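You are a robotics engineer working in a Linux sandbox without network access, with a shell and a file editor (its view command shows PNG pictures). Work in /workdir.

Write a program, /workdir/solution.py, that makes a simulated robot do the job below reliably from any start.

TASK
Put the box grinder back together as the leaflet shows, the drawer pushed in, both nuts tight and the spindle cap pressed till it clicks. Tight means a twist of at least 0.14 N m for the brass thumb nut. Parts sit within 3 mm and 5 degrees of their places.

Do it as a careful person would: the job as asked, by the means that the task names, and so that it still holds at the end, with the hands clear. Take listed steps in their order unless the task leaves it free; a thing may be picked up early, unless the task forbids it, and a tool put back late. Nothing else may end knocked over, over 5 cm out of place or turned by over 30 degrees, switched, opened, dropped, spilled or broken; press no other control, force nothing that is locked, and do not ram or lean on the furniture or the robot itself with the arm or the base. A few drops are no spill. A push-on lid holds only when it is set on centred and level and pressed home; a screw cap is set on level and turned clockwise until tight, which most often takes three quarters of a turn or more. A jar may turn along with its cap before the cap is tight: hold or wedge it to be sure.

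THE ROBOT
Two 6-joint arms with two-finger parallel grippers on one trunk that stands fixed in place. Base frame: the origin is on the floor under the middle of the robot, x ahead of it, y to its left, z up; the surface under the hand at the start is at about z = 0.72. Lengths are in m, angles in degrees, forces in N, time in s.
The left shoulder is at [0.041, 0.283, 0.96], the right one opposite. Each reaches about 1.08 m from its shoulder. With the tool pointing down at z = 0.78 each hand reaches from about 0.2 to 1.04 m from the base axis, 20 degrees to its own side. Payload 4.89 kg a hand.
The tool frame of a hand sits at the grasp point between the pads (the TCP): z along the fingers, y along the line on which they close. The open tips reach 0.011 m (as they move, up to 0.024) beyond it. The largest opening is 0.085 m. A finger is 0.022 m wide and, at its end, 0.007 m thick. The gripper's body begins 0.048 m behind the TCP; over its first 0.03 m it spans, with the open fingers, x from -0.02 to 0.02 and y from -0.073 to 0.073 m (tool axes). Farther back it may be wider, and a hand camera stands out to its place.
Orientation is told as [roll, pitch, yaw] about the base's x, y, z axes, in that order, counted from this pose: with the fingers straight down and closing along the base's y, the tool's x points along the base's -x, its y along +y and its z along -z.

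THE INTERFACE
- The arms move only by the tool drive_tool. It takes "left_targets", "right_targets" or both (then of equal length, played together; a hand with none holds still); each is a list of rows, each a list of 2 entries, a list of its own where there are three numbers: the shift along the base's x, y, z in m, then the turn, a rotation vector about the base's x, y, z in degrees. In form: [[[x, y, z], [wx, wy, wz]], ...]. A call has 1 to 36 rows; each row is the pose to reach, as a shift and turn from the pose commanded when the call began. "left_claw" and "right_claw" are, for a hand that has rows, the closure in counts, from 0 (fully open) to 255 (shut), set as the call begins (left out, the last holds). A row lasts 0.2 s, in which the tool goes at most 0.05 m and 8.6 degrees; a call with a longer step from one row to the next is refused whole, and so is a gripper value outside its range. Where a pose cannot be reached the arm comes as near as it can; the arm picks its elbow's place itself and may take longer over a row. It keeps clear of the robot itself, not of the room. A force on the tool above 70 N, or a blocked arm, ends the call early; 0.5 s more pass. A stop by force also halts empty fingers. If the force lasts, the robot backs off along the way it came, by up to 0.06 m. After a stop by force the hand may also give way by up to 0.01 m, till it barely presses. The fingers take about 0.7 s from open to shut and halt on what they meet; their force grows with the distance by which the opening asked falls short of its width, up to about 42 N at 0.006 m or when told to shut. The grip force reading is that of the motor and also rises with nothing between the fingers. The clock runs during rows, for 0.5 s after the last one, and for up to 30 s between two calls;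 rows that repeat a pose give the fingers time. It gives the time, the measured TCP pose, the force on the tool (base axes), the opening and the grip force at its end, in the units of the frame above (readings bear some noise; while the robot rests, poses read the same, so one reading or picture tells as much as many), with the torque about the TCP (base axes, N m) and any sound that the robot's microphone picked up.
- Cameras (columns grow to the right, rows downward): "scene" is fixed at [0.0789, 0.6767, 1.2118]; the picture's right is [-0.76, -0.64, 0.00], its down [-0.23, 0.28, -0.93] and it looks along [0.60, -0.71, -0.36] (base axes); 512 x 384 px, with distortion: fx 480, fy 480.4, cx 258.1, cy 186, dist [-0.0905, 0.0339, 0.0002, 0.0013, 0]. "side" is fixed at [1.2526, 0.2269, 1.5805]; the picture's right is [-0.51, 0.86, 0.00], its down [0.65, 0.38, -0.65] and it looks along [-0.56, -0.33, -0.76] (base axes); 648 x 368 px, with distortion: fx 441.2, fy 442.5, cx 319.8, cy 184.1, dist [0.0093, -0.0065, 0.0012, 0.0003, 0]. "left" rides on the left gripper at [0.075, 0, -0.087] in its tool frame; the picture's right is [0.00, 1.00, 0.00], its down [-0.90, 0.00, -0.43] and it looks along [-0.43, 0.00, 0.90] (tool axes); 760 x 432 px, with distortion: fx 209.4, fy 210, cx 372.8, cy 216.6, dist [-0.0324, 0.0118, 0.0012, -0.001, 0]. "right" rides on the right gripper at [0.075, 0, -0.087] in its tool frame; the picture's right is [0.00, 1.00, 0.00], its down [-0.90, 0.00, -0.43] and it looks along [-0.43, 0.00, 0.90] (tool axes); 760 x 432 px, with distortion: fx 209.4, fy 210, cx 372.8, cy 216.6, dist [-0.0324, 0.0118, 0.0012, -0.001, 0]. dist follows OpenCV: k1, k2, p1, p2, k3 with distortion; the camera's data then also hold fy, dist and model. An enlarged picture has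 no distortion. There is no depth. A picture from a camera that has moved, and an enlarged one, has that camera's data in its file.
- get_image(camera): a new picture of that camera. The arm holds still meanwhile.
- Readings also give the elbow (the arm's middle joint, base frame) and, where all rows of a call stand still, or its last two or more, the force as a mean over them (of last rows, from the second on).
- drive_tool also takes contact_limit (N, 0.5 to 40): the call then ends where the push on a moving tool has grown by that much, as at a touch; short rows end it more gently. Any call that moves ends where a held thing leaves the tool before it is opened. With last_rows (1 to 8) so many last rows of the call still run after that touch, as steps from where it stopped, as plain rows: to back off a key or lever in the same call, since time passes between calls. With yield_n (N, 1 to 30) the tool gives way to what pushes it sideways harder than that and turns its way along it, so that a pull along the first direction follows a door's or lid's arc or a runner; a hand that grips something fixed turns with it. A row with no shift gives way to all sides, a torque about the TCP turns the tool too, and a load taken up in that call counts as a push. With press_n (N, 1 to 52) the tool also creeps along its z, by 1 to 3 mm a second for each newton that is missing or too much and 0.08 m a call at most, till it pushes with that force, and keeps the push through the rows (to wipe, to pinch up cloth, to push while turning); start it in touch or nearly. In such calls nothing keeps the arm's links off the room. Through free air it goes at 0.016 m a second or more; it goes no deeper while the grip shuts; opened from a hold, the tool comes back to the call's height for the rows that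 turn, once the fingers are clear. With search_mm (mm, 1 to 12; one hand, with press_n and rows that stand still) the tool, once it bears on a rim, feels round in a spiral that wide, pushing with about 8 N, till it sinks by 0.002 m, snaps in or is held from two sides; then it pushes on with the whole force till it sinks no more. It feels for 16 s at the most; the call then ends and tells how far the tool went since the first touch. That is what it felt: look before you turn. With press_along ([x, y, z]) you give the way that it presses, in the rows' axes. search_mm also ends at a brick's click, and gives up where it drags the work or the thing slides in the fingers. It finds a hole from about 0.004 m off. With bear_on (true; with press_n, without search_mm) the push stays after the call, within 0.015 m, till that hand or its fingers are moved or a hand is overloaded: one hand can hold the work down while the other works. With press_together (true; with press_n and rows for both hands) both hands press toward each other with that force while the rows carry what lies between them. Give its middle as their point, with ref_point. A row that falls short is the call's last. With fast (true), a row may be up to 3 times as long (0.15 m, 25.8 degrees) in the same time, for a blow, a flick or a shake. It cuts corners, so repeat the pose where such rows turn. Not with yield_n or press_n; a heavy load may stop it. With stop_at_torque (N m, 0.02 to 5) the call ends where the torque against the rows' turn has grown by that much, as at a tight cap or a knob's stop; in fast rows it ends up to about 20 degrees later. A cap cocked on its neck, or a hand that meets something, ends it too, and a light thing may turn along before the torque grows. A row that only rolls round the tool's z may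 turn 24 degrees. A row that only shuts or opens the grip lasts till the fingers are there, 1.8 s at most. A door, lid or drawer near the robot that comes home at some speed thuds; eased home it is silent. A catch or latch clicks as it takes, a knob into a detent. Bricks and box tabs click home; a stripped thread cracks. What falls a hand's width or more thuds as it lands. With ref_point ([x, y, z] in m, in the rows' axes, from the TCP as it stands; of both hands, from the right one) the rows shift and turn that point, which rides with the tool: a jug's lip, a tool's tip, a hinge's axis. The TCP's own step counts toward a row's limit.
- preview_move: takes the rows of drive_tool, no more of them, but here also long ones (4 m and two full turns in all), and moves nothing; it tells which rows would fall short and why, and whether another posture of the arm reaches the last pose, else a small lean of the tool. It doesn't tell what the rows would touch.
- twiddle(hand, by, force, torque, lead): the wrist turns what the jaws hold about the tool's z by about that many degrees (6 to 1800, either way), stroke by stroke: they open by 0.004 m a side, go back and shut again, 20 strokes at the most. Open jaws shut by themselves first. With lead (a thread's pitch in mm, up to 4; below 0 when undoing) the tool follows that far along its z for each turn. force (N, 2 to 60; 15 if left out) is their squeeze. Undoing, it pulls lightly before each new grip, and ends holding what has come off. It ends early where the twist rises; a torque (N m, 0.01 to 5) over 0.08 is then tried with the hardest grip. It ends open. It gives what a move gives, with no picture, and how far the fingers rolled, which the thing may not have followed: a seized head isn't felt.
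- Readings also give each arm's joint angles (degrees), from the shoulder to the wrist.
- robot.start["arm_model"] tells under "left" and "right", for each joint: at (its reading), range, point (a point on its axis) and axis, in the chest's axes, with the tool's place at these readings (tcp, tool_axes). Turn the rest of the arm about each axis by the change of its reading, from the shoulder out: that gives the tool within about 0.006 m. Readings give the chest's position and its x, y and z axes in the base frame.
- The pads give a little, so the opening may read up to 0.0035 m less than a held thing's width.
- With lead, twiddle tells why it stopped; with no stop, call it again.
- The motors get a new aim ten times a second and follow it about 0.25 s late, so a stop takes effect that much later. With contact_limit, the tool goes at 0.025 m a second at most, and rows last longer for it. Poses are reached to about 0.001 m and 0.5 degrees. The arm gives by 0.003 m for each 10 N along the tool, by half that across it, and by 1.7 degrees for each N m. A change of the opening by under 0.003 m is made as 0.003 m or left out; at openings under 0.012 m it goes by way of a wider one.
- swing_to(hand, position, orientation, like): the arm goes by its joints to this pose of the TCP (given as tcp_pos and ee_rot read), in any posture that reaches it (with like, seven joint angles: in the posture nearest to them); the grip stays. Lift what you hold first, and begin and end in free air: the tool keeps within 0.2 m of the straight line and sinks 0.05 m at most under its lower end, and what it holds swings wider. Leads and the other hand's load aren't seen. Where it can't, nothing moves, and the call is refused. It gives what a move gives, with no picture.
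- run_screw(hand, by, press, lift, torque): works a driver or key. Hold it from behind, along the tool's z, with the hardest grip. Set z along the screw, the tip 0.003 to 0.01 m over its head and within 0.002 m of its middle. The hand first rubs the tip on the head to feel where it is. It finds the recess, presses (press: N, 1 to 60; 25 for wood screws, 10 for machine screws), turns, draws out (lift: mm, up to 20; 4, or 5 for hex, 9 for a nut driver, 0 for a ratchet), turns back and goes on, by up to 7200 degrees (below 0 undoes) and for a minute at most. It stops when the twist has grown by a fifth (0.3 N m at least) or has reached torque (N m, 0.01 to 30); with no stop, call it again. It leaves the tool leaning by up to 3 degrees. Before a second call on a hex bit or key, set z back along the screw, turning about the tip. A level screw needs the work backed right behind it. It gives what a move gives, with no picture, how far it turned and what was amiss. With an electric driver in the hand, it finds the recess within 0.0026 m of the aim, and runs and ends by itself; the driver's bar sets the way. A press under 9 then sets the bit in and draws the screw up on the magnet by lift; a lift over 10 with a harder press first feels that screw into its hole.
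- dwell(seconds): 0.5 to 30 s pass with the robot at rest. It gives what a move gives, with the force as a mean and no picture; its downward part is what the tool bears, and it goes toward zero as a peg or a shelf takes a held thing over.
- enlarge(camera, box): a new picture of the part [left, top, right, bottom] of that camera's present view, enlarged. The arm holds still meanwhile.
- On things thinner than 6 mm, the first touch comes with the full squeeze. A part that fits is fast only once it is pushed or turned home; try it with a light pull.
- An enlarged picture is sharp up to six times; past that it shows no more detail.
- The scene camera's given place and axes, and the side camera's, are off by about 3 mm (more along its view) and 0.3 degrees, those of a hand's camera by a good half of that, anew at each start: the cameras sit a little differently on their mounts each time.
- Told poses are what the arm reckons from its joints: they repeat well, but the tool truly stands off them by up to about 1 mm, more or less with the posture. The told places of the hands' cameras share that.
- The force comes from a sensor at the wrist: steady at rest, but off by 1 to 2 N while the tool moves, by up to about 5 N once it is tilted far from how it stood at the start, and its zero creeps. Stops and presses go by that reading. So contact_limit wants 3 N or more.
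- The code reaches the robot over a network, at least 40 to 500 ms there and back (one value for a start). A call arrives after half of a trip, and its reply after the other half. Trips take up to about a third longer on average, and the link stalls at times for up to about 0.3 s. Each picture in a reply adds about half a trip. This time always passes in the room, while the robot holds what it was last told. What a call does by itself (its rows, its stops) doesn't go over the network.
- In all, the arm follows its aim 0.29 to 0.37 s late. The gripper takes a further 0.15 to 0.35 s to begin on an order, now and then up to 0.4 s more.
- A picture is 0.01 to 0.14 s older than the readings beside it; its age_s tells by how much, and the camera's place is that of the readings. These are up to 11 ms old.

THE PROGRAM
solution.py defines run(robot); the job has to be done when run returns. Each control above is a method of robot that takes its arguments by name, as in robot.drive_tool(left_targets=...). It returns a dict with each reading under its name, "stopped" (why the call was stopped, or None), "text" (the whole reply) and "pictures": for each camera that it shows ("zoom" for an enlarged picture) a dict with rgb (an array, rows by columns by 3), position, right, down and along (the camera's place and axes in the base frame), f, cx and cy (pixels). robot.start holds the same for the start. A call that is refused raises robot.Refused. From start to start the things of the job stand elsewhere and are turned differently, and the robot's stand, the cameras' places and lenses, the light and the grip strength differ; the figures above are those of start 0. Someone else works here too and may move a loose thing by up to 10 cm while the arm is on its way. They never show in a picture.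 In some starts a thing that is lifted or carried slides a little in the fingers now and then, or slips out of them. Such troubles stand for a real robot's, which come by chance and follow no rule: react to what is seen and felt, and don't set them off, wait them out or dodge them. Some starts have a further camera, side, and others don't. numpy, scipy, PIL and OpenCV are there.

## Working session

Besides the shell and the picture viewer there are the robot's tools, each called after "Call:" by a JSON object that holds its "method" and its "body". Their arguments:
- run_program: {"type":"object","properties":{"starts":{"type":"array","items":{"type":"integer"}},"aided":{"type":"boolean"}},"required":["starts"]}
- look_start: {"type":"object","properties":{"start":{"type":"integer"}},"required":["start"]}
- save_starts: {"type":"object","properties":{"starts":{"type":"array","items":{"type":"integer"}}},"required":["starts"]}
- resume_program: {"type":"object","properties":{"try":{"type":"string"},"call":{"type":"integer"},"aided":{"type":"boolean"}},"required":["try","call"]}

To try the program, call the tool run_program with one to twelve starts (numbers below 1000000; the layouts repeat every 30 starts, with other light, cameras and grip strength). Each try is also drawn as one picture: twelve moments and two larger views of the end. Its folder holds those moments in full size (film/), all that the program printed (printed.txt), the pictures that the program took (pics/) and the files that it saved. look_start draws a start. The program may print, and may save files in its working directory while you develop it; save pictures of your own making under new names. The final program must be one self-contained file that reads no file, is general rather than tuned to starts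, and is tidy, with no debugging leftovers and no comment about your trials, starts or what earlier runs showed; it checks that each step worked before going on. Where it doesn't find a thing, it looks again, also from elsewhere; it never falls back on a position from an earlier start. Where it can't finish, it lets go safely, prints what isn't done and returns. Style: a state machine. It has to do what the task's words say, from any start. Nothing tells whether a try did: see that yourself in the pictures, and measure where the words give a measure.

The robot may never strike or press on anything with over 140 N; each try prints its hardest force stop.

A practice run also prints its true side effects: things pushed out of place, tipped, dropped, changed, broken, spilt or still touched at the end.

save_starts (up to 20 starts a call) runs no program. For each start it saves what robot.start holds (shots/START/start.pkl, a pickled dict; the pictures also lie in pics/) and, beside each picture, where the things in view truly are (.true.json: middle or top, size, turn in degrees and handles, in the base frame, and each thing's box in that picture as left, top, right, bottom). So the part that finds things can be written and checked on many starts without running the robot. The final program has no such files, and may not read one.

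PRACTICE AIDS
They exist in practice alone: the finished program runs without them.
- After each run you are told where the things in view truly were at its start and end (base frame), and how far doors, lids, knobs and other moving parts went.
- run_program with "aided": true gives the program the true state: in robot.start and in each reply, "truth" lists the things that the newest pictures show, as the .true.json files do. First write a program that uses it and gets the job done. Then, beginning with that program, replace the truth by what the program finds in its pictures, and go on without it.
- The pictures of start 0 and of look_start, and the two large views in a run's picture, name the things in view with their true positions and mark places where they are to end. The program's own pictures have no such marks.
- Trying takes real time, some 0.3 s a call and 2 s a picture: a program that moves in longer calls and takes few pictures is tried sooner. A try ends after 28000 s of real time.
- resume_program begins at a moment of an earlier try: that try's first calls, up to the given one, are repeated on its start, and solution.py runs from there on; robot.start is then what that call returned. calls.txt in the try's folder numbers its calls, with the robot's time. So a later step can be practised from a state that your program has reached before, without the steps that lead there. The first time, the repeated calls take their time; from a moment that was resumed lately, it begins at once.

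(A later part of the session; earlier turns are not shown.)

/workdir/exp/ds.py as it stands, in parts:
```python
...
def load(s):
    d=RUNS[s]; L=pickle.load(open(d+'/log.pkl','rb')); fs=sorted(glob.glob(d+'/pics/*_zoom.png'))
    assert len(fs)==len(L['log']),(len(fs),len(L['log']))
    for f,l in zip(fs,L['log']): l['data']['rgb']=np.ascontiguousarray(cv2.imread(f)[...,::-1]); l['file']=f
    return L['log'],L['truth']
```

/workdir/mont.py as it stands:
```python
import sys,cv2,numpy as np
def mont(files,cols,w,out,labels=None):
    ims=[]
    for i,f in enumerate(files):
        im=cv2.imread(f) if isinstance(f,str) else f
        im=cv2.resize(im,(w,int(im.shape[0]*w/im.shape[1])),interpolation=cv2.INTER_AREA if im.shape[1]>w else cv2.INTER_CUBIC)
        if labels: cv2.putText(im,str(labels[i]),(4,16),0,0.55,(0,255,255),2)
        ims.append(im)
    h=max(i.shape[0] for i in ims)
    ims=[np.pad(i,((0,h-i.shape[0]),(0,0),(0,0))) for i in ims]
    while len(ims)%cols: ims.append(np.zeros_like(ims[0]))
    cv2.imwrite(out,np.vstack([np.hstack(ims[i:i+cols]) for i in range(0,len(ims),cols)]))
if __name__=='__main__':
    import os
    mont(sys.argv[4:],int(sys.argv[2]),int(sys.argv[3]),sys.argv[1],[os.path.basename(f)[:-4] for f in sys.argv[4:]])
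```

Call:
{"method": "run_program", "body": {"starts": [201,202,203,204,205,206,207,208,209,210]}}

```text
start 201: the program ran to its end; ended at 808 s after 391 calls; force stops 0; side effects: none; picture: runs/046_start201/film.png
truly, at the start (base frame, m): grinder box middle [0.715, 0.122, 0.775], turned 149.0 degrees; grounds drawer middle [0.66, -0.085, 0.751], turned 46.0 degrees; burr ring middle [0.709, 0.264, 0.739], turned -124.0 degrees; burr spindle middle [0.894, 0.2, 0.772], turned -82.0 degrees; grinder hopper middle [0.869, 0.274, 0.751], turned 1.0 degrees; grinder crank middle [0.944, -0.208, 0.744], turned -83.0 degrees; brass thumb nut middle [0.931, -0.289, 0.728], turned -121.0 degrees; brass thumb nut middle [0.835, -0.24, 0.736], turned -100.0 degrees; spindle cap middle [0.876, -0.216, 0.737], turned -89.0 degrees; grey work board middle [0.811, 0.028, 0.73], turned -89.0 degrees
truly, at the end (base frame, m): grinder box middle [0.739, 0.102, 0.775], turned -107.0 degrees; grounds drawer middle [0.717, 0.108, 0.761], turned -107.0 degrees; burr ring middle [0.739, 0.102, 0.807], turned -106.0 degrees; burr spindle middle [0.739, 0.102, 0.832], turned -108.0 degrees; grinder hopper middle [0.739, 0.102, 0.829], turned -62.0 degrees; grinder crank middle [0.727, 0.066, 0.865], turned -108.0 degrees; brass thumb nut middle [0.771, 0.042, 0.818], turned -169.0 degrees; brass thumb nut middle [0.707, 0.162, 0.818], turned -66.0 degrees; spindle cap middle [0.739, 0.102, 0.874], turned -89.0 degrees; sandwich press switch middle [0.72, -0.709, 0.928], turned to -7.0 degrees (shut -7.0, open 7.0)
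truly, parts that move: sandwich press switch turns from -7 (shut) to 7 (open) degrees: -7 at the start, -7 to -7 on the way, -7 at the end; sandwich press plate turns from 0 (shut) to 100 (open) degrees: -0 at the start, -0 to -0 on the way, -0 at the end; kitchen scale tare button slides from 0 (shut) to 2 (open) mm: -0 at the start, -0 to -0 on the way, -0 at the end
the grinder is together

start 202: the program ran to its end; ended at 986 s after 457 calls; force stops 0; side effects: none; picture: runs/046_start202/film.png
truly, at the start (base frame, m): grinder box middle [0.859, 0.118, 0.775], turned -115.0 degrees; grounds drawer middle [0.786, -0.116, 0.751], turned 37.0 degrees; burr ring middle [0.723, 0.284, 0.739], turned 43.0 degrees; burr spindle middle [1.008, 0.097, 0.771], turned 98.0 degrees; grinder hopper middle [0.914, 0.282, 0.751], turned 2.0 degrees; grinder crank middle [0.984, -0.189, 0.744], turned -88.0 degrees; brass thumb nut middle [0.808, -0.289, 0.731], turned 2.0 degrees; brass thumb nut middle [0.761, -0.226, 0.736], turned 87.0 degrees; spindle cap middle [0.929, -0.289, 0.728], turned -164.0 degrees; blue shorts middle [0.976, 0.483, 0.752], its own corners (two of the hem, then the upper outer ends) [[0.963, 0.437, 0.721], [1.089, 0.449, 0.721], [1.094, 0.557, 0.726], [0.963, 0.583, 0.723]], the middle of its top edge [1.053, 0.508, 0.721], 18% lying open
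truly, at the end (base frame, m): grinder box middle [0.788, 0.047, 0.775], turned -100.0 degrees; grounds drawer middle [0.765, 0.051, 0.761], turned -100.0 degrees; burr ring middle [0.788, 0.048, 0.807], turned 81.0 degrees; burr spindle middle [0.788, 0.047, 0.832], turned 80.0 degrees; grinder hopper middle [0.788, 0.048, 0.829], turned -55.0 degrees; grinder crank middle [0.782, 0.01, 0.865], turned -100.0 degrees; brass thumb nut middle [0.748, 0.103, 0.818], turned -19.0 degrees; brass thumb nut middle [0.827, -0.008, 0.818], turned 96.0 degrees; spindle cap middle [0.788, 0.047, 0.874], turned -57.0 degrees
truly, parts that move: sandwich press switch turns from -7 (shut) to 7 (open) degrees: -7 at the start, -7 to -7 on the way, -7 at the end; sandwich press plate turns from 0 (shut) to 100 (open) degrees: -0 at the start, -0 to -0 on the way, -0 at the end; kitchen scale tare button slides from 0 (shut) to 2 (open) mm: -0 at the start, -0 to -0 on the way, -0 at the end
the grinder is together

start 203: the program ran to its end; ended at 1041 s after 491 calls; force stops 0; side effects: none; picture: runs/046_start203/film.png
truly, at the start (base frame, m): grinder box middle [0.774, -0.117, 0.775], turned -55.0 degrees; grounds drawer middle [0.61, -0.27, 0.75], turned -78.0 degrees; burr ring middle [0.642, -0.044, 0.739], turned 123.0 degrees; burr spindle middle [0.746, 0.053, 0.772], turned -48.0 degrees; grinder hopper middle [0.825, 0.175, 0.751], turned 0.0 degrees; grinder crank middle [0.88, -0.403, 0.741], turned 101.0 degrees; brass thumb nut middle [0.706, -0.345, 0.736], turned -23.0 degrees; brass thumb nut middle [0.926, -0.297, 0.731], turned 91.0 degrees; spindle cap middle [0.797, -0.405, 0.728], turned -13.0 degrees
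truly, at the end (base frame, m): grinder box middle [0.755, -0.087, 0.775], turned -10.0 degrees; grounds drawer middle [0.752, -0.109, 0.761], turned -10.0 degrees; burr ring middle [0.756, -0.087, 0.807], turned 170.0 degrees; burr spindle middle [0.756, -0.087, 0.832], turned -60.0 degrees; grinder hopper middle [0.756, -0.087, 0.829], turned 35.0 degrees; grinder crank middle [0.789, -0.068, 0.865], turned 30.0 degrees; brass thumb nut middle [0.811, -0.048, 0.818], turned -13.0 degrees; brass thumb nut middle [0.7, -0.125, 0.818], turned -148.0 degrees; spindle cap middle [0.536, 0.003, 0.729], turned 90.0 degrees
truly, parts that move: sandwich press switch turns from -7 (shut) to 7 (open) degrees: -7 at the start, -7 to -7 on the way, -7 at the end; kitchen scale tare button slides from 0 (shut) to 2 (open) mm: -0 at the start, -0 to -0 on the way, -0 at the end
pick: the left arm was stopped: stopped in row 2 (left hand): the arm was blocked (forearm on something outside); the commanded pose is now the measured one
pick: the right arm was stopped: stopped in row 1 (right hand): the arm was blocked (forearm on something outside); the commanded pose is now the measured one
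pick: the left arm was stopped: stopped in row 2 (left hand): the arm was blocked (forearm on something outside); the commanded pose is now the measured one
pick: the right arm was stopped: stopped in row 2 (right hand): the arm was blocked (forearm on something outside); the commanded pose is now the measured one
pick: the left arm was stopped: stopped in row 1 (left hand): the arm was blocked (forearm on something outside); the commanded pose is now the measured one
pick: the left arm was stopped: stopped in row 2 (left hand): the arm was blocked (forearm on something outside); the commanded pose is now the measured one
pick: the right arm was stopped: stopped in row 2 (right hand): the arm was blocked (forearm on something outside); the commanded pose is now the measured one
pick: the right arm was stopped: stopped in row 1 (right hand): the arm was blocked (forearm on something outside); the commanded pose is now the measured one
pick: the left arm was stopped: stopped in row 2 (left hand): the arm was blocked (forearm on something outside); the commanded pose is now the measured one
not done: cap, the turn of the crank

start 204: the program ran to its end; ended at 869 s after 443 calls; force stops 0; side effects: none; picture: runs/046_start204/film.png
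truly, at the start (base frame, m): grinder box middle [0.77, 0.063, 0.775], turned 130.0 degrees; grounds drawer middle [0.622, -0.108, 0.751], turned 12.0 degrees; burr ring middle [0.658, 0.251, 0.739], turned 12.0 degrees; burr spindle middle [0.922, 0.09, 0.764], turned 48.0 degrees; grinder hopper middle [0.825, 0.275, 0.751], turned 0.0 degrees; grinder crank middle [0.751, -0.301, 0.741], turned 77.0 degrees; brass thumb nut middle [0.763, -0.215, 0.736], turned 18.0 degrees; brass thumb nut middle [0.62, -0.321, 0.727], turned -84.0 degrees; spindle cap middle [0.821, -0.234, 0.737], turned -117.0 degrees; sandwich press switch middle [0.67, -0.709, 0.928], turned to -7.0 degrees (shut -7.0, open 7.0); grey work board middle [0.765, 0.03, 0.73], turned -90.0 degrees; leaflet middle [1.045, -0.35, 0.853], turned -90.0 degrees; blue shorts middle [0.876, 0.483, 0.752], its own corners (two of the hem, then the upper outer ends) [[0.863, 0.437, 0.721], [0.989, 0.449, 0.721], [0.994, 0.557, 0.726], [0.863, 0.583, 0.723]], the middle of its top edge [0.953, 0.508, 0.721], 18% lying open
truly, at the end (base frame, m): grinder box middle [0.77, 0.062, 0.775], turned -110.0 degrees; grounds drawer middle [0.749, 0.069, 0.761], turned -110.0 degrees; burr ring middle [0.77, 0.062, 0.807], turned 70.0 degrees; burr spindle middle [0.77, 0.062, 0.832], turned 71.0 degrees; grinder hopper middle [0.77, 0.062, 0.829], turned -65.0 degrees; grinder crank middle [0.758, 0.026, 0.865], turned -109.0 degrees; brass thumb nut middle [0.741, 0.123, 0.818], turned 60.0 degrees; brass thumb nut middle [0.799, 0.0, 0.818], turned -96.0 degrees; spindle cap middle [0.77, 0.061, 0.874], turned -63.0 degrees; sandwich press switch middle [0.67, -0.709, 0.928], turned to -7.0 degrees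 (shut -7.0, open 7.0)
truly, parts that move: sandwich press switch turns from -7 (shut) to 7 (open) degrees: -7 at the start, -7 to -7 on the way, -7 at the end; sandwich press plate turns from 0 (shut) to 100 (open) degrees: -0 at the start, -0 to -0 on the way, -0 at the end
insert: the hopper has slid in the fingers
insert: the hopper has slid in the fingers
carry: the crank has slipped out of the fingers
the grinder is together

start 205: the program ran to its end; ended at 886 s after 426 calls; force stops 0; side effects: none; picture: runs/046_start205/film.png
truly, at the start (base frame, m): grinder box middle [0.798, -0.068, 0.775], turned -91.0 degrees; grounds drawer middle [0.753, -0.213, 0.751], turned -91.0 degrees; burr ring middle [0.678, -0.003, 0.739], turned 17.0 degrees; burr spindle middle [0.893, -0.041, 0.772], turned 34.0 degrees; grinder hopper middle [0.883, 0.175, 0.751], turned -1.0 degrees; grinder crank middle [0.728, -0.29, 0.744], turned 165.0 degrees; brass thumb nut middle [0.811, -0.363, 0.736], turned 122.0 degrees; brass thumb nut middle [0.703, -0.357, 0.736], turned -27.0 degrees; spindle cap middle [0.857, -0.407, 0.728], turned 160.0 degrees
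truly, at the end (base frame, m): grinder box middle [0.776, -0.053, 0.775], turned -16.0 degrees; grounds drawer middle [0.77, -0.075, 0.761], turned -16.0 degrees; burr ring middle [0.776, -0.053, 0.807], turned -16.0 degrees; burr spindle middle [0.776, -0.053, 0.832], turned 74.0 degrees; grinder hopper middle [0.776, -0.053, 0.829], turned 29.0 degrees; grinder crank middle [0.812, -0.063, 0.865], turned -16.0 degrees; brass thumb nut middle [0.835, -0.02, 0.818], turned 131.0 degrees; brass thumb nut middle [0.716, -0.086, 0.818], turned -14.0 degrees; spindle cap middle [0.776, -0.053, 0.874], turned 135.0 degrees
truly, parts that move: sandwich press switch turns from -7 (shut) to 7 (open) degrees: -7 at the start, -7 to -7 on the way, -7 at the end; kitchen scale tare button slides from 0 (shut) to 2 (open) mm: -0 at the start, -0 to -0 on the way, -0 at the end
pick: the crank has slipped out of the fingers
the grinder is together

start 206: the program ran to its end; ended at 847 s after 401 calls; force stops 0; side effects: none; picture: runs/046_start206/film.png
truly, at the start (base frame, m): grinder box middle [0.686, 0.036, 0.775], turned -129.0 degrees; grounds drawer middle [0.601, -0.132, 0.751], turned 175.0 degrees; burr ring middle [0.695, 0.37, 0.739], turned 151.0 degrees; burr spindle middle [0.87, 0.0, 0.772], turned -46.0 degrees; grinder hopper middle [0.827, 0.328, 0.751], turned -2.0 degrees; grinder crank middle [0.71, -0.268, 0.735], turned 150.0 degrees; brass thumb nut middle [0.773, -0.204, 0.736], turned -21.0 degrees; brass thumb nut middle [0.725, -0.182, 0.736], turned -7.0 degrees; spindle cap middle [0.848, -0.21, 0.737], turned 138.0 degrees; grey work board middle [0.759, 0.085, 0.73], turned -92.0 degrees; blue shorts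 middle [0.876, 0.533, 0.752], its own corners (two of the hem, then the upper outer ends) [[0.863, 0.487, 0.721], [0.989, 0.499, 0.721], [0.995, 0.607, 0.726], [0.863, 0.633, 0.723]], the middle of its top edge [0.953, 0.558, 0.721], 18% lying open
truly, at the end (base frame, m): grinder box middle [0.685, 0.036, 0.775], turned -130.0 degrees; grounds drawer middle [0.668, 0.05, 0.761], turned -130.0 degrees; burr ring middle [0.685, 0.036, 0.807], turned -130.0 degrees; burr spindle middle [0.686, 0.036, 0.831], turned -41.0 degrees; grinder hopper middle [0.686, 0.036, 0.829], turned -85.0 degrees; grinder crank middle [0.661, 0.008, 0.865], turned -131.0 degrees; brass thumb nut middle [0.679, 0.103, 0.818], turned 4.0 degrees; brass thumb nut middle [0.692, -0.032, 0.818], turned -2.0 degrees; spindle cap middle [0.686, 0.036, 0.874], turned 166.0 degrees; sandwich press switch middle [0.67, -0.659, 0.928], turned to -7.0 degrees (shut -7.0, open 7.0)
truly, parts that move: sandwich press switch turns from -7 (shut) to 7 (open) degrees: -7 at the start, -7 to -7 on the way, -7 at the end; sandwich press plate turns from 0 (shut) to 100 (open) degrees: -0 at the start, -0 to -0 on the way, -0 at the end; kitchen scale tare button slides from 0 (shut) to 2 (open) mm: -0 at the start, -0 to -0 on the way, -0 at the end
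pick: the crank is no longer where it was
the grinder is together

start 207: the program ran to its end; ended at 925 s after 399 calls; force stops 0; side effects: none; picture: runs/046_start207/film.png
truly, at the start (base frame, m): grinder box middle [0.795, 0.036, 0.775], turned -91.0 degrees; grounds drawer middle [0.658, -0.02, 0.75], turned 160.0 degrees; burr ring middle [0.689, 0.288, 0.739], turned 136.0 degrees; burr spindle middle [0.914, -0.059, 0.772], turned 148.0 degrees; grinder hopper middle [0.88, 0.279, 0.751], turned -1.0 degrees; grinder crank middle [0.8, -0.258, 0.744], turned 25.0 degrees; brass thumb nut middle [0.766, -0.189, 0.736], turned -140.0 degrees; brass thumb nut middle [0.87, -0.332, 0.727], turned 114.0 degrees; spindle cap middle [0.901, -0.217, 0.737], turned 179.0 degrees; grey work board middle [0.815, 0.035, 0.73], turned -91.0 degrees
truly, at the end (base frame, m): grinder box middle [0.796, 0.036, 0.775], turned -91.0 degrees; grounds drawer middle [0.773, 0.036, 0.761], turned -91.0 degrees; burr ring middle [0.795, 0.036, 0.807], turned 89.0 degrees; burr spindle middle [0.795, 0.036, 0.832], turned 179.0 degrees; grinder hopper middle [0.796, 0.036, 0.829], turned -47.0 degrees; grinder crank middle [0.795, -0.002, 0.865], turned -91.0 degrees; brass thumb nut middle [0.749, 0.085, 0.818], turned -152.0 degrees; brass thumb nut middle [0.843, -0.014, 0.818], turned 119.0 degrees; spindle cap middle [0.795, 0.036, 0.874], turned -158.0 degrees; sandwich press switch middle [0.72, -0.709, 0.928], turned to -7.0 degrees (shut -7.0, open 7.0)
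truly, parts that move: sandwich press switch turns from -7 (shut) to 7 (open) degrees: -7 at the start, -7 to -7 on the way, -7 at the end; sandwich press plate turns from 0 (shut) to 100 (open) degrees: -0 at the start, -0 to -0 on the way, -0 at the end; kitchen scale tare button slides from 0 (shut) to 2 (open) mm: -0 at the start, -0 to -0 on the way, -0 at the end
insert: the drawer does not show between the fingers
recover: the drawer has slipped out of the fingers
insert: the hopper has slid in the fingers
the grinder is together

start 208: the program ran to its end; ended at 734 s after 352 calls; force stops 0; side effects: none; picture: runs/046_start208/film.png
truly, at the start (base frame, m): grinder box middle [0.745, -0.02, 0.775], turned -90.0 degrees; grounds drawer middle [0.603, -0.164, 0.75], turned -48.0 degrees; burr ring middle [0.638, 0.075, 0.739], turned -154.0 degrees; burr spindle middle [0.929, -0.014, 0.764], turned -77.0 degrees; grinder hopper middle [0.825, 0.225, 0.751], turned 0.0 degrees; grinder crank middle [0.881, -0.266, 0.744], turned -72.0 degrees; brass thumb nut middle [0.749, -0.323, 0.736], turned 14.0 degrees; brass thumb nut middle [0.792, -0.287, 0.736], turned -169.0 degrees; spindle cap middle [0.852, -0.355, 0.728], turned -13.0 degrees; sandwich press switch middle [0.67, -0.759, 0.928], turned to -7.0 degrees (shut -7.0, open 7.0); blue shorts middle [0.876, 0.433, 0.752], its own corners (two of the hem, then the upper outer ends) [[0.863, 0.387, 0.721], [0.989, 0.399, 0.721], [0.994, 0.507, 0.726], [0.863, 0.533, 0.723]], the middle of its top edge [0.953, 0.458, 0.721], 18% lying open; leaflet middle [1.045, -0.4, 0.853], turned -90.0 degrees; grey work board middle [0.765, -0.02, 0.73], turned -90.0 degrees
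truly, at the end (base frame, m): grinder box middle [0.745, -0.02, 0.775], turned -90.0 degrees; grounds drawer middle [0.723, -0.02, 0.761], turned -90.0 degrees; burr ring middle [0.745, -0.02, 0.807], turned -90.0 degrees; burr spindle middle [0.746, -0.02, 0.832], turned -90.0 degrees; grinder hopper middle [0.746, -0.02, 0.829], turned -45.0 degrees; grinder crank middle [0.746, -0.058, 0.865], turned -90.0 degrees; brass thumb nut middle [0.793, -0.069, 0.818], turned 12.0 degrees; brass thumb nut middle [0.697, 0.028, 0.818], turned -166.0 degrees; spindle cap middle [0.746, -0.02, 0.874], turned 64.0 degrees
truly, parts that move: sandwich press switch turns from -7 (shut) to 7 (open) degrees: -7 at the start, -7 to -7 on the way, -7 at the end; kitchen scale tare button slides from 0 (shut) to 2 (open) mm: -0 at the start, -0 to -0 on the way, -0 at the end
the grinder is together

start 209: the program ran to its end; ended at 1028 s after 516 calls; force stops 0; side effects: none; picture: runs/046_start209/film.png
truly, at the start (base frame, m): grinder box middle [0.883, 0.119, 0.775], turned -43.0 degrees; grounds drawer middle [0.787, -0.101, 0.751], turned 106.0 degrees; burr ring middle [0.729, 0.072, 0.739], turned -41.0 degrees; burr spindle middle [0.891, -0.184, 0.772], turned -167.0 degrees; grinder hopper middle [0.925, 0.275, 0.751], turned 0.0 degrees; grinder crank middle [0.983, -0.197, 0.744], turned -90.0 degrees; brass thumb nut middle [0.973, -0.289, 0.728], turned 79.0 degrees; brass thumb nut middle [0.836, -0.259, 0.736], turned -165.0 degrees; spindle cap middle [0.898, -0.257, 0.737], turned 91.0 degrees; grey work board middle [0.865, 0.03, 0.73], turned -90.0 degrees
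truly, at the end (base frame, m): grinder box middle [0.614, 0.152, 0.766], turned -28.0 degrees; grounds drawer middle [0.603, 0.132, 0.752], turned -28.0 degrees; burr ring middle [0.614, 0.152, 0.798], turned -28.0 degrees; burr spindle middle [0.614, 0.152, 0.823], turned -118.0 degrees; grinder hopper middle [0.614, 0.152, 0.82], turned 17.0 degrees; grinder crank middle [0.647, 0.134, 0.856], turned -28.0 degrees; brass thumb nut middle [0.679, 0.172, 0.809], turned 155.0 degrees; brass thumb nut middle [0.549, 0.132, 0.809], turned -138.0 degrees; spindle cap middle [0.615, 0.152, 0.865], turned 149.0 degrees
truly, parts that move: sandwich press switch turns from -7 (shut) to 7 (open) degrees: -7 at the start, -7 to -7 on the way, -7 at the end; sandwich press plate turns from 0 (shut) to 100 (open) degrees: -0 at the start, -0 to -0 on the way, -0 at the end
carry: the drawer has slipped out of the fingers
carry: the hopper has slipped out of the fingers
carry: the second nut has slipped out of the fingers
insert: the crank has slid in the fingers
the grinder is together

start 210: the program ran to its end; ended at 839 s after 461 calls; force stops 0; side effects: none; picture: runs/046_start210/film.png
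truly, at the start (base frame, m): grinder box middle [0.677, -0.042, 0.775], turned -23.0 degrees; grounds drawer middle [0.554, -0.185, 0.749], turned -88.0 degrees; burr ring middle [0.555, 0.205, 0.735], turned -66.0 degrees; burr spindle middle [0.878, -0.105, 0.764], turned 61.0 degrees; grinder hopper middle [0.775, 0.275, 0.751], turned 0.0 degrees; grinder crank middle [0.873, -0.304, 0.732], turned 73.0 degrees; brass thumb nut middle [0.672, -0.263, 0.736], turned -78.0 degrees; brass thumb nut middle [0.677, -0.199, 0.736], turned 132.0 degrees; spindle cap middle [0.784, -0.273, 0.737], turned 165.0 degrees; blue shorts middle [0.826, 0.483, 0.752], its own corners (two of the hem, then the upper outer ends) [[0.813, 0.437, 0.721], [0.939, 0.449, 0.721], [0.944, 0.557, 0.726], [0.813, 0.583, 0.723]], the middle of its top edge [0.903, 0.508, 0.721], 18% lying open; grey work board middle [0.715, 0.03, 0.73], turned -90.0 degrees
truly, at the end (base frame, m): grinder box middle [0.678, -0.028, 0.775], turned -38.0 degrees; grounds drawer middle [0.665, -0.046, 0.761], turned -38.0 degrees; burr ring middle [0.679, -0.028, 0.807], turned -38.0 degrees; burr spindle middle [0.679, -0.028, 0.832], turned 52.0 degrees; grinder hopper middle [0.679, -0.028, 0.829], turned 7.0 degrees; grinder crank middle [0.709, -0.052, 0.865], turned -38.0 degrees; brass thumb nut middle [0.746, -0.021, 0.818], turned -79.0 degrees; brass thumb nut middle [0.611, -0.036, 0.818], turned 126.0 degrees; spindle cap middle [0.68, -0.029, 0.874], turned 158.0 degrees; sandwich press switch middle [0.62, -0.709, 0.928], turned to -7.0 degrees (shut -7.0, open 7.0)
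truly, parts that move: sandwich press switch turns from -7 (shut) to 7 (open) degrees: -7 at the start, -7 to -7 on the way, -7 at the end; sandwich press plate turns from 0 (shut) to 100 (open) degrees: -0 at the start, -0 to -0 on the way, -0 at the end
insert: the drawer has slid in the fingers
insert: the ring has slid in the fingers
insert: the hopper has slid in the fingers
insert: the hopper has slid in the fingers
the grinder is together
```

```bash
cd /workdir; R=runs/046_start203; ls $R/film; awk '{printf "%s:%s:%s ", $1,$2,substr($4,1,1)}' $R/calls.txt | cut -d' ' -f372-425; python - <<'E'
import glob,json
fs=sorted(glob.glob('/workdir/runs/046_start203/pics/*_zoom.json'),key=lambda f:int(f.split('/')[-1].split('_')[0]))
calls=[l.split()[0] for l in open('/workdir/runs/046_start203/calls.txt') if 'enlarge' in l]
for c,f in list(zip(calls,fs))[-36:-18]:
    d=json.load(open(f)); print(c,f.split('/')[-1][:3],[round(x,3) for x in d['position']],[round(x,2) for x in d['along']])
E
python mont.py v/m.png 3 512 $(ls $R/film/* | tail -3)
```

```text
00_0s.png
01_69s.png
02_108s.png
03_136s.png
04_180s.png
05_255s.png
06_321s.png
07_444s.png
08_561s.png
09_697s.png
10_960s.png
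11_1041s.png
372:743.8:d 373:749.6:d 374:751.0:d 375:755.0:d 376:755.1:e 377:757.7:d 378:757.8:e 379:767.3:d 380:767.4:e 381:768.7:d 382:771.2:d 383:772.5:d 384:774.7:d 385:776.9:d 386:783.4:d 387:783.5:e 388:786.2:d 389:786.2:e 390:792.7:d 391:797.9:d 392:800.1:d 393:800.2:e 394:801.4:d 395:803.7:d 396:804.9:d 397:806.7:d 398:808.3:d 399:814.3:d 400:815.7:d 401:819.5:d 402:819.6:e 403:822.2:d 404:822.3:e 405:831.6:d 406:831.7:e 407:832.9:d 408:835.5:d 409:836.8:d 410:839.0:d 411:841.2:d 412:846.5:d 413:846.6:e 414:849.2:d 415:849.4:e 416:856.4:d 417:861.7:d 418:863.8:d 419:863.9:e 420:865.1:d 421:867.7:d 422:869.0:d 423:871.2:d 424:873.0:d 425:879.0:d
348 390 [0.691, -0.126, 1.007] [0.37, 0.22, -0.9]
349 391 [0.691, -0.126, 1.006] [0.37, 0.22, -0.9]
354 396 [0.69, -0.125, 1.01] [0.37, 0.21, -0.9]
355 397 [0.69, -0.125, 1.01] [0.37, 0.21, -0.9]
357 399 [0.797, -0.332, 0.924] [0.43, 0.0, -0.9]
359 401 [0.8, -0.481, 0.924] [0.43, 0.0, -0.9]
361 403 [0.824, -0.316, 0.874] [-0.16, -0.55, -0.82]
366 408 [0.812, -0.353, 0.882] [-0.16, -0.54, -0.82]
368 411 [0.656, 0.004, 0.823] [-0.79, -0.0, -0.61]
376 419 [0.459, -0.015, 0.927] [0.4, -0.17, -0.9]
378 421 [0.603, 0.021, 0.927] [0.4, -0.17, -0.9]
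380 423 [0.444, 0.003, 0.873] [0.57, -0.01, -0.82]
387 431 [0.526, -0.071, 0.927] [0.39, -0.18, -0.9]
389 433 [0.543, 0.076, 0.927] [0.39, -0.18, -0.9]
393 437 [0.441, 0.002, 0.872] [0.59, -0.0, -0.81]
402 447 [0.584, 0.059, 0.927] [0.39, -0.18, -0.9]
404 449 [0.485, -0.053, 0.927] [0.39, -0.18, -0.9]
406 451 [0.442, 0.001, 0.873] [0.58, 0.0, -0.82]
```

View /workdir/v/m.png

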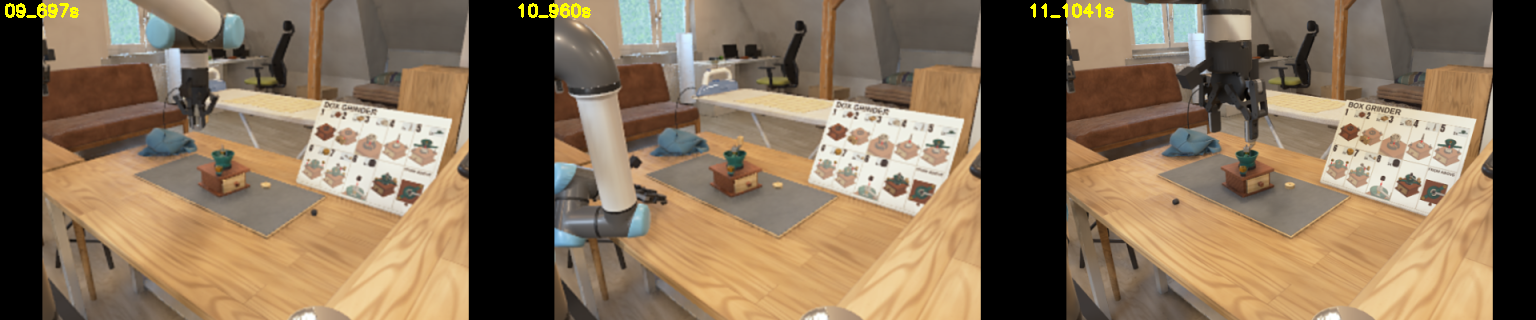

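```bash
cd /workdir && md5sum solution.py v/sol_046.py && cat src/e_world.py && cat runs/046_start203/printed.txt | tail -50
```

```text
3d0278bd45c50fe7ca69d53c59705684  solution.py
3d0278bd45c50fe7ca69d53c59705684  v/sol_046.py


# ---------------------------------------------------------------- what stands where

BOARD_SIZE, BOARD_HEIGHT = np.array([.30, .62]), .009
WORK_MARGIN = .30       # the leaflet and the cloth are looked for within this distance of the board
SIDE_ROOM = .26         # the arms keep this near the board's ends, unless they are high enough to clear furniture
FURNITURE_HEIGHT = .22  # over the table
LINK_RADIUS, HAND_RADIUS = .048, .09


class Thing:
    def __init__(self, name):
        self.name, self.kind = name, name.split()[-1]
        self.shape = SHAPES[self.kind]
        self.host = None        # the arm that holds it, or the box that it is part of
        self.placing = None     # its pose in the host's frame, or in the base frame
        self.fast = False       # it has been pushed, turned or pressed home
        self.done = False       # it has been seen to sit in its place

    @property
    def pose(self):
        if self.host is None:
            return self.placing
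        return None if self.host.pose is None else self.host.pose @ self.placing

    @pose.setter
    def pose(self, T):
        self.placing = T if self.host is None else inv(self.host.pose) @ T

    def attach(self, host):
        T, self.host = self.pose, host
        self.pose = T

    @property
    def middle(self):
        return apply(self.pose, self.shape.middle)


class World:
    def __init__(self):
        names = ('leaflet', 'box', 'hopper', 'drawer', 'ring', 'stand',
                 'first nut', 'second nut', 'cap', 'crank', 'spindle')
        self.things = {name: Thing(name) for name in names}
        self.table = .72
        self.board = None                   # the pose of the work board's top
        self.clutter = np.zeros((0, 3))     # points on the cloth beside the board

    def __getitem__(self, name):
        return self.things[name]

    def off_board(self, points):
        """How far points lie outside the board's edge; negative on the board."""
        if self.board is None:
            return np.full(np.shape(points)[:-1], np.inf)
        return (np.abs(apply(inv(self.board), points)[..., :2]) - BOARD_SIZE / 2).max(-1)

    def behind_board(self, point):
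        return apply(inv(self.board), point)[0] > BOARD_SIZE[0] / 2

    def floor(self, points, margin=0.0):
        return self.table + BOARD_HEIGHT * (self.off_board(points) < margin)

    def level_by(self, point):
        """Correct the heights of the board and the table by a point that is known to lie on them."""
        rise = np.clip(point[2] - self.floor(point, .06), -.003, .003)
        self.table, self.board = self.table + rise, shifted(self.board, rise * Z)

    def over_box(self, point):
        B = self['box'].pose
        return (B is not None and point[2] > B[2, 3] + BOX_TOP * MM
                and np.abs(apply(inv(B), point)[:2]).max() < BOX_SIDE * MM)

    @functools.lru_cache(None)
    def relief(self, ceiling, built):
        """A map, mm by mm, of the highest surfaces under a ceiling, of the box and these parts on it."""
        starts = np.mgrid[-70:71, -70:71, :1].reshape(3, -1).T * MM + ceiling * Z
        solids = [(SHAPES['box'], pose())] + [(t.shape, t.placing) for t in built]
        depths = np.hstack([shape.cast(apply(inv(T), starts), 0 * starts - T[2, :3]) for shape, T in solids])
        return np.maximum(ceiling - depths.min(1), 0).reshape(141, 141)

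    def settle(self, shape, T, shifts=np.zeros((1, 3))):
        """The shifts, with the heights at which the shape then rests on the box, the board or the table."""
        if self.over_box(apply(T, shape.middle)):
            B, points = self['box'].pose, apply(T, shape.skin[::len(shape.skin) // 300 + 1]) + shifts[:, None]
            ceiling = round(apply(T, shape.middle)[2] - B[2, 3] + shape.radius, 2)
            relief = self.relief(ceiling, tuple(t for t in self.things.values() if t.done))
            cell = np.clip(apply(inv(B), points) / MM + 70.5, 0, 140).astype(int)
            ground = B[2, 3] + relief[cell[..., 0], cell[..., 1]]
        else:
            points = apply(T, shape.hull)
            points = points[points[:, 2] < points[:, 2].min() + 1.2 * BOARD_HEIGHT] + shifts[:, None]
            ground = self.floor(points)
        return shifts + (ground - points[..., 2]).max(1)[:, None] * Z

    def resting(self, shape, T):
        return shifted(T, self.settle(shape, T)[0])

    def headroom(self, shape, T, margin=.002):
        """The gap between a shape and the table or board under it."""
        points = apply(T, shape.hull)
        return (points[:, 2] - self.floor(points, margin)).min()

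    def solids(self, skip=()):
        """Shapes and poses of the things that stand about, without these and whatever is being carried."""
        carried = [t for t in self.things.values() if isinstance(t.host, Arm)]
        return [(t.shape, t.pose) for t in self.things.values()
                if t.pose is not None and t not in (*skip, *carried) and t.host not in carried]


class Room:
    """The free room around the things as they stand now."""

    def __init__(self, world, skip=()):
        self.world = world
        solids = world.solids(skip)
        self.points = np.vstack([world.clutter] + [apply(T, shape.skin) for shape, T in solids])
        self.walls = [(shape, inv(T)) for shape, T in solids if shape.radius > .2]

    def gap_to(self, shape, T, most=.03):
        """The gap between a shape and the things."""
        q = apply(inv(T), self.points)
        q = q[((q > shape.hull.min(0) - most) & (q < shape.hull.max(0) + most)).all(1)]
        gaps = [wall.distance(apply(back @ T, shape.hull)).min() for wall, back in self.walls]
        return min(gaps + [shape.distance(q).min(initial=most)])

    def gap(self, arm, T, width, most=.03):
        """The gap between the things and the arm at a tool pose; negative if it is out of reach."""
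        posture = arm.posture(T)
        if posture is None:
            return -1.0
        world, links = self.world, posture[1]
        gaps = [self.gap_to(gripper_shape(round(width / MM)), T, most),
                links[:, 2].min() - LINK_RADIUS - world.table - BOARD_HEIGHT]
        gaps.append(np.linalg.norm(arm.bones(T)[:, None] - arm.neighbour, axis=2).min() - 2 * HAND_RADIUS)
        if world.board is not None:
            beyond = np.abs(apply(inv(world.board), links)[:, 1]) - BOARD_SIZE[1] / 2
            above = np.maximum(links[:, 2] - LINK_RADIUS - world.table - FURNITURE_HEIGHT, 0)
            gaps.append((SIDE_ROOM + above - beyond).min() - LINK_RADIUS)
        tall = self.points[self.points[:, 2] > links[:, 2].min() - LINK_RADIUS - most]
        for a, b in itertools.pairwise(links):
            s = np.clip((tall - a) @ (b - a) / ((b - a) @ (b - a)), 0, 1)
            gaps.append(np.linalg.norm(tall - a - s[:, None] * (b - a), axis=1).min(initial=1) - LINK_RADIUS)
        return min(gaps)

    def route(self, arm, goal, width):
        """A path to the goal that keeps clear of everything; None if there is none."""
        world, start = self.world, arm.aim

        def gap(T):
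            gaps = [self.gap(arm, T, width), world.headroom(gripper_shape(round(width / MM)), T)]
            if arm.held:
                gaps += [self.gap_to(arm.held.shape, T @ arm.held.placing),
                         world.headroom(arm.held.shape, T @ arm.held.placing)]
            return min(gaps)

        def raised(T, height, back):
            toward = unit((arm.base - T[:3, 3]) * [1, 1, 0])
            for pull in np.arange(back, .3, .02):
                above = shifted(T, toward * pull + Z * max(0, height - T[2, 3]))
                if arm.reaches(shifted(above, -.005 * toward)):
                    break
            return above

        def needed(T, wanted, shaft):
            """Less of a gap will do near a tight end of the way, or in a shaft straight above it."""
            near = [(min(g, .0045), (T - E)[:2, 3]) if shaft else (g, (T - E)[:3, 3]) for E, g in ends]
            return min([wanted] + [g - .002 + .15 * np.linalg.norm(off) for g, off in near])

        if not arm.reaches(goal):
            return None
        ends = [(T, gap(T)) for T in (start, goal)]
        far = np.hypot(*(goal - start)[:2, 3]) > .1 and not arm.held
        heights = [h for h in (0, .06, .09, .12, .15, .18, .22, .26, .32) if h > .14 or not far]
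        rooms = ((.018, False), (.008, False), (.008, True))
        backs = [(0, 0), (.06, .06), (.15, .15)]
        if arm.held and world.behind_board(arm.held.middle):        # draw it in from the table's edge as it rises
            backs = [(.15, 0), (.08, 0)] + backs
        for room, back, height in itertools.product(rooms, backs, heights):
            level = world.table + height
            stations = [start, raised(start, level, back[0]), raised(goal, level, back[1]), goal]
            legs = [arm.line(a, b) for a, b in itertools.pairwise(stations) if not np.allclose(a, b, atol=1e-5)]
            if not all(legs):
                continue
            path = [T for leg in legs for T in leg]
            probes = path + [mean_pose(pair) for pair in itertools.pairwise([start] + path)]
            if all(gap(T) > needed(T, *room) for T in probes):
                return [T for leg in legs for T in leg + leg[-1:]]
        return None


def travel(world, arm, goal, opening=None):
    """Take a hand to a pose through free air."""
    path = Room(world).route(arm, goal, max(arm.width, opening or 0))
    if path is None:
        raise Trouble(f'the {arm.name} arm finds no free way')
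    stopped = arm.follow(path or [goal], opening=opening)
    if stopped:
        raise Trouble(f'the {arm.name} arm was stopped on its way: {stopped}')
pick: the left arm was stopped: stopped in row 2 (left hand): the arm was blocked (forearm on something outside); the commanded pose is now the measured one
pick: the right arm was stopped: stopped in row 1 (right hand): the arm was blocked (forearm on something outside); the commanded pose is now the measured one
pick: the left arm was stopped: stopped in row 2 (left hand): the arm was blocked (forearm on something outside); the commanded pose is now the measured one
pick: the right arm was stopped: stopped in row 2 (right hand): the arm was blocked (forearm on something outside); the commanded pose is now the measured one
pick: the left arm was stopped: stopped in row 1 (left hand): the arm was blocked (forearm on something outside); the commanded pose is now the measured one
pick: the left arm was stopped: stopped in row 2 (left hand): the arm was blocked (forearm on something outside); the commanded pose is now the measured one
pick: the right arm was stopped: stopped in row 2 (right hand): the arm was blocked (forearm on something outside); the commanded pose is now the measured one
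pick: the right arm was stopped: stopped in row 1 (right hand): the arm was blocked (forearm on something outside); the commanded pose is now the measured one
pick: the left arm was stopped: stopped in row 2 (left hand): the arm was blocked (forearm on something outside); the commanded pose is now the measured one
not done: cap, the turn of the crank
```

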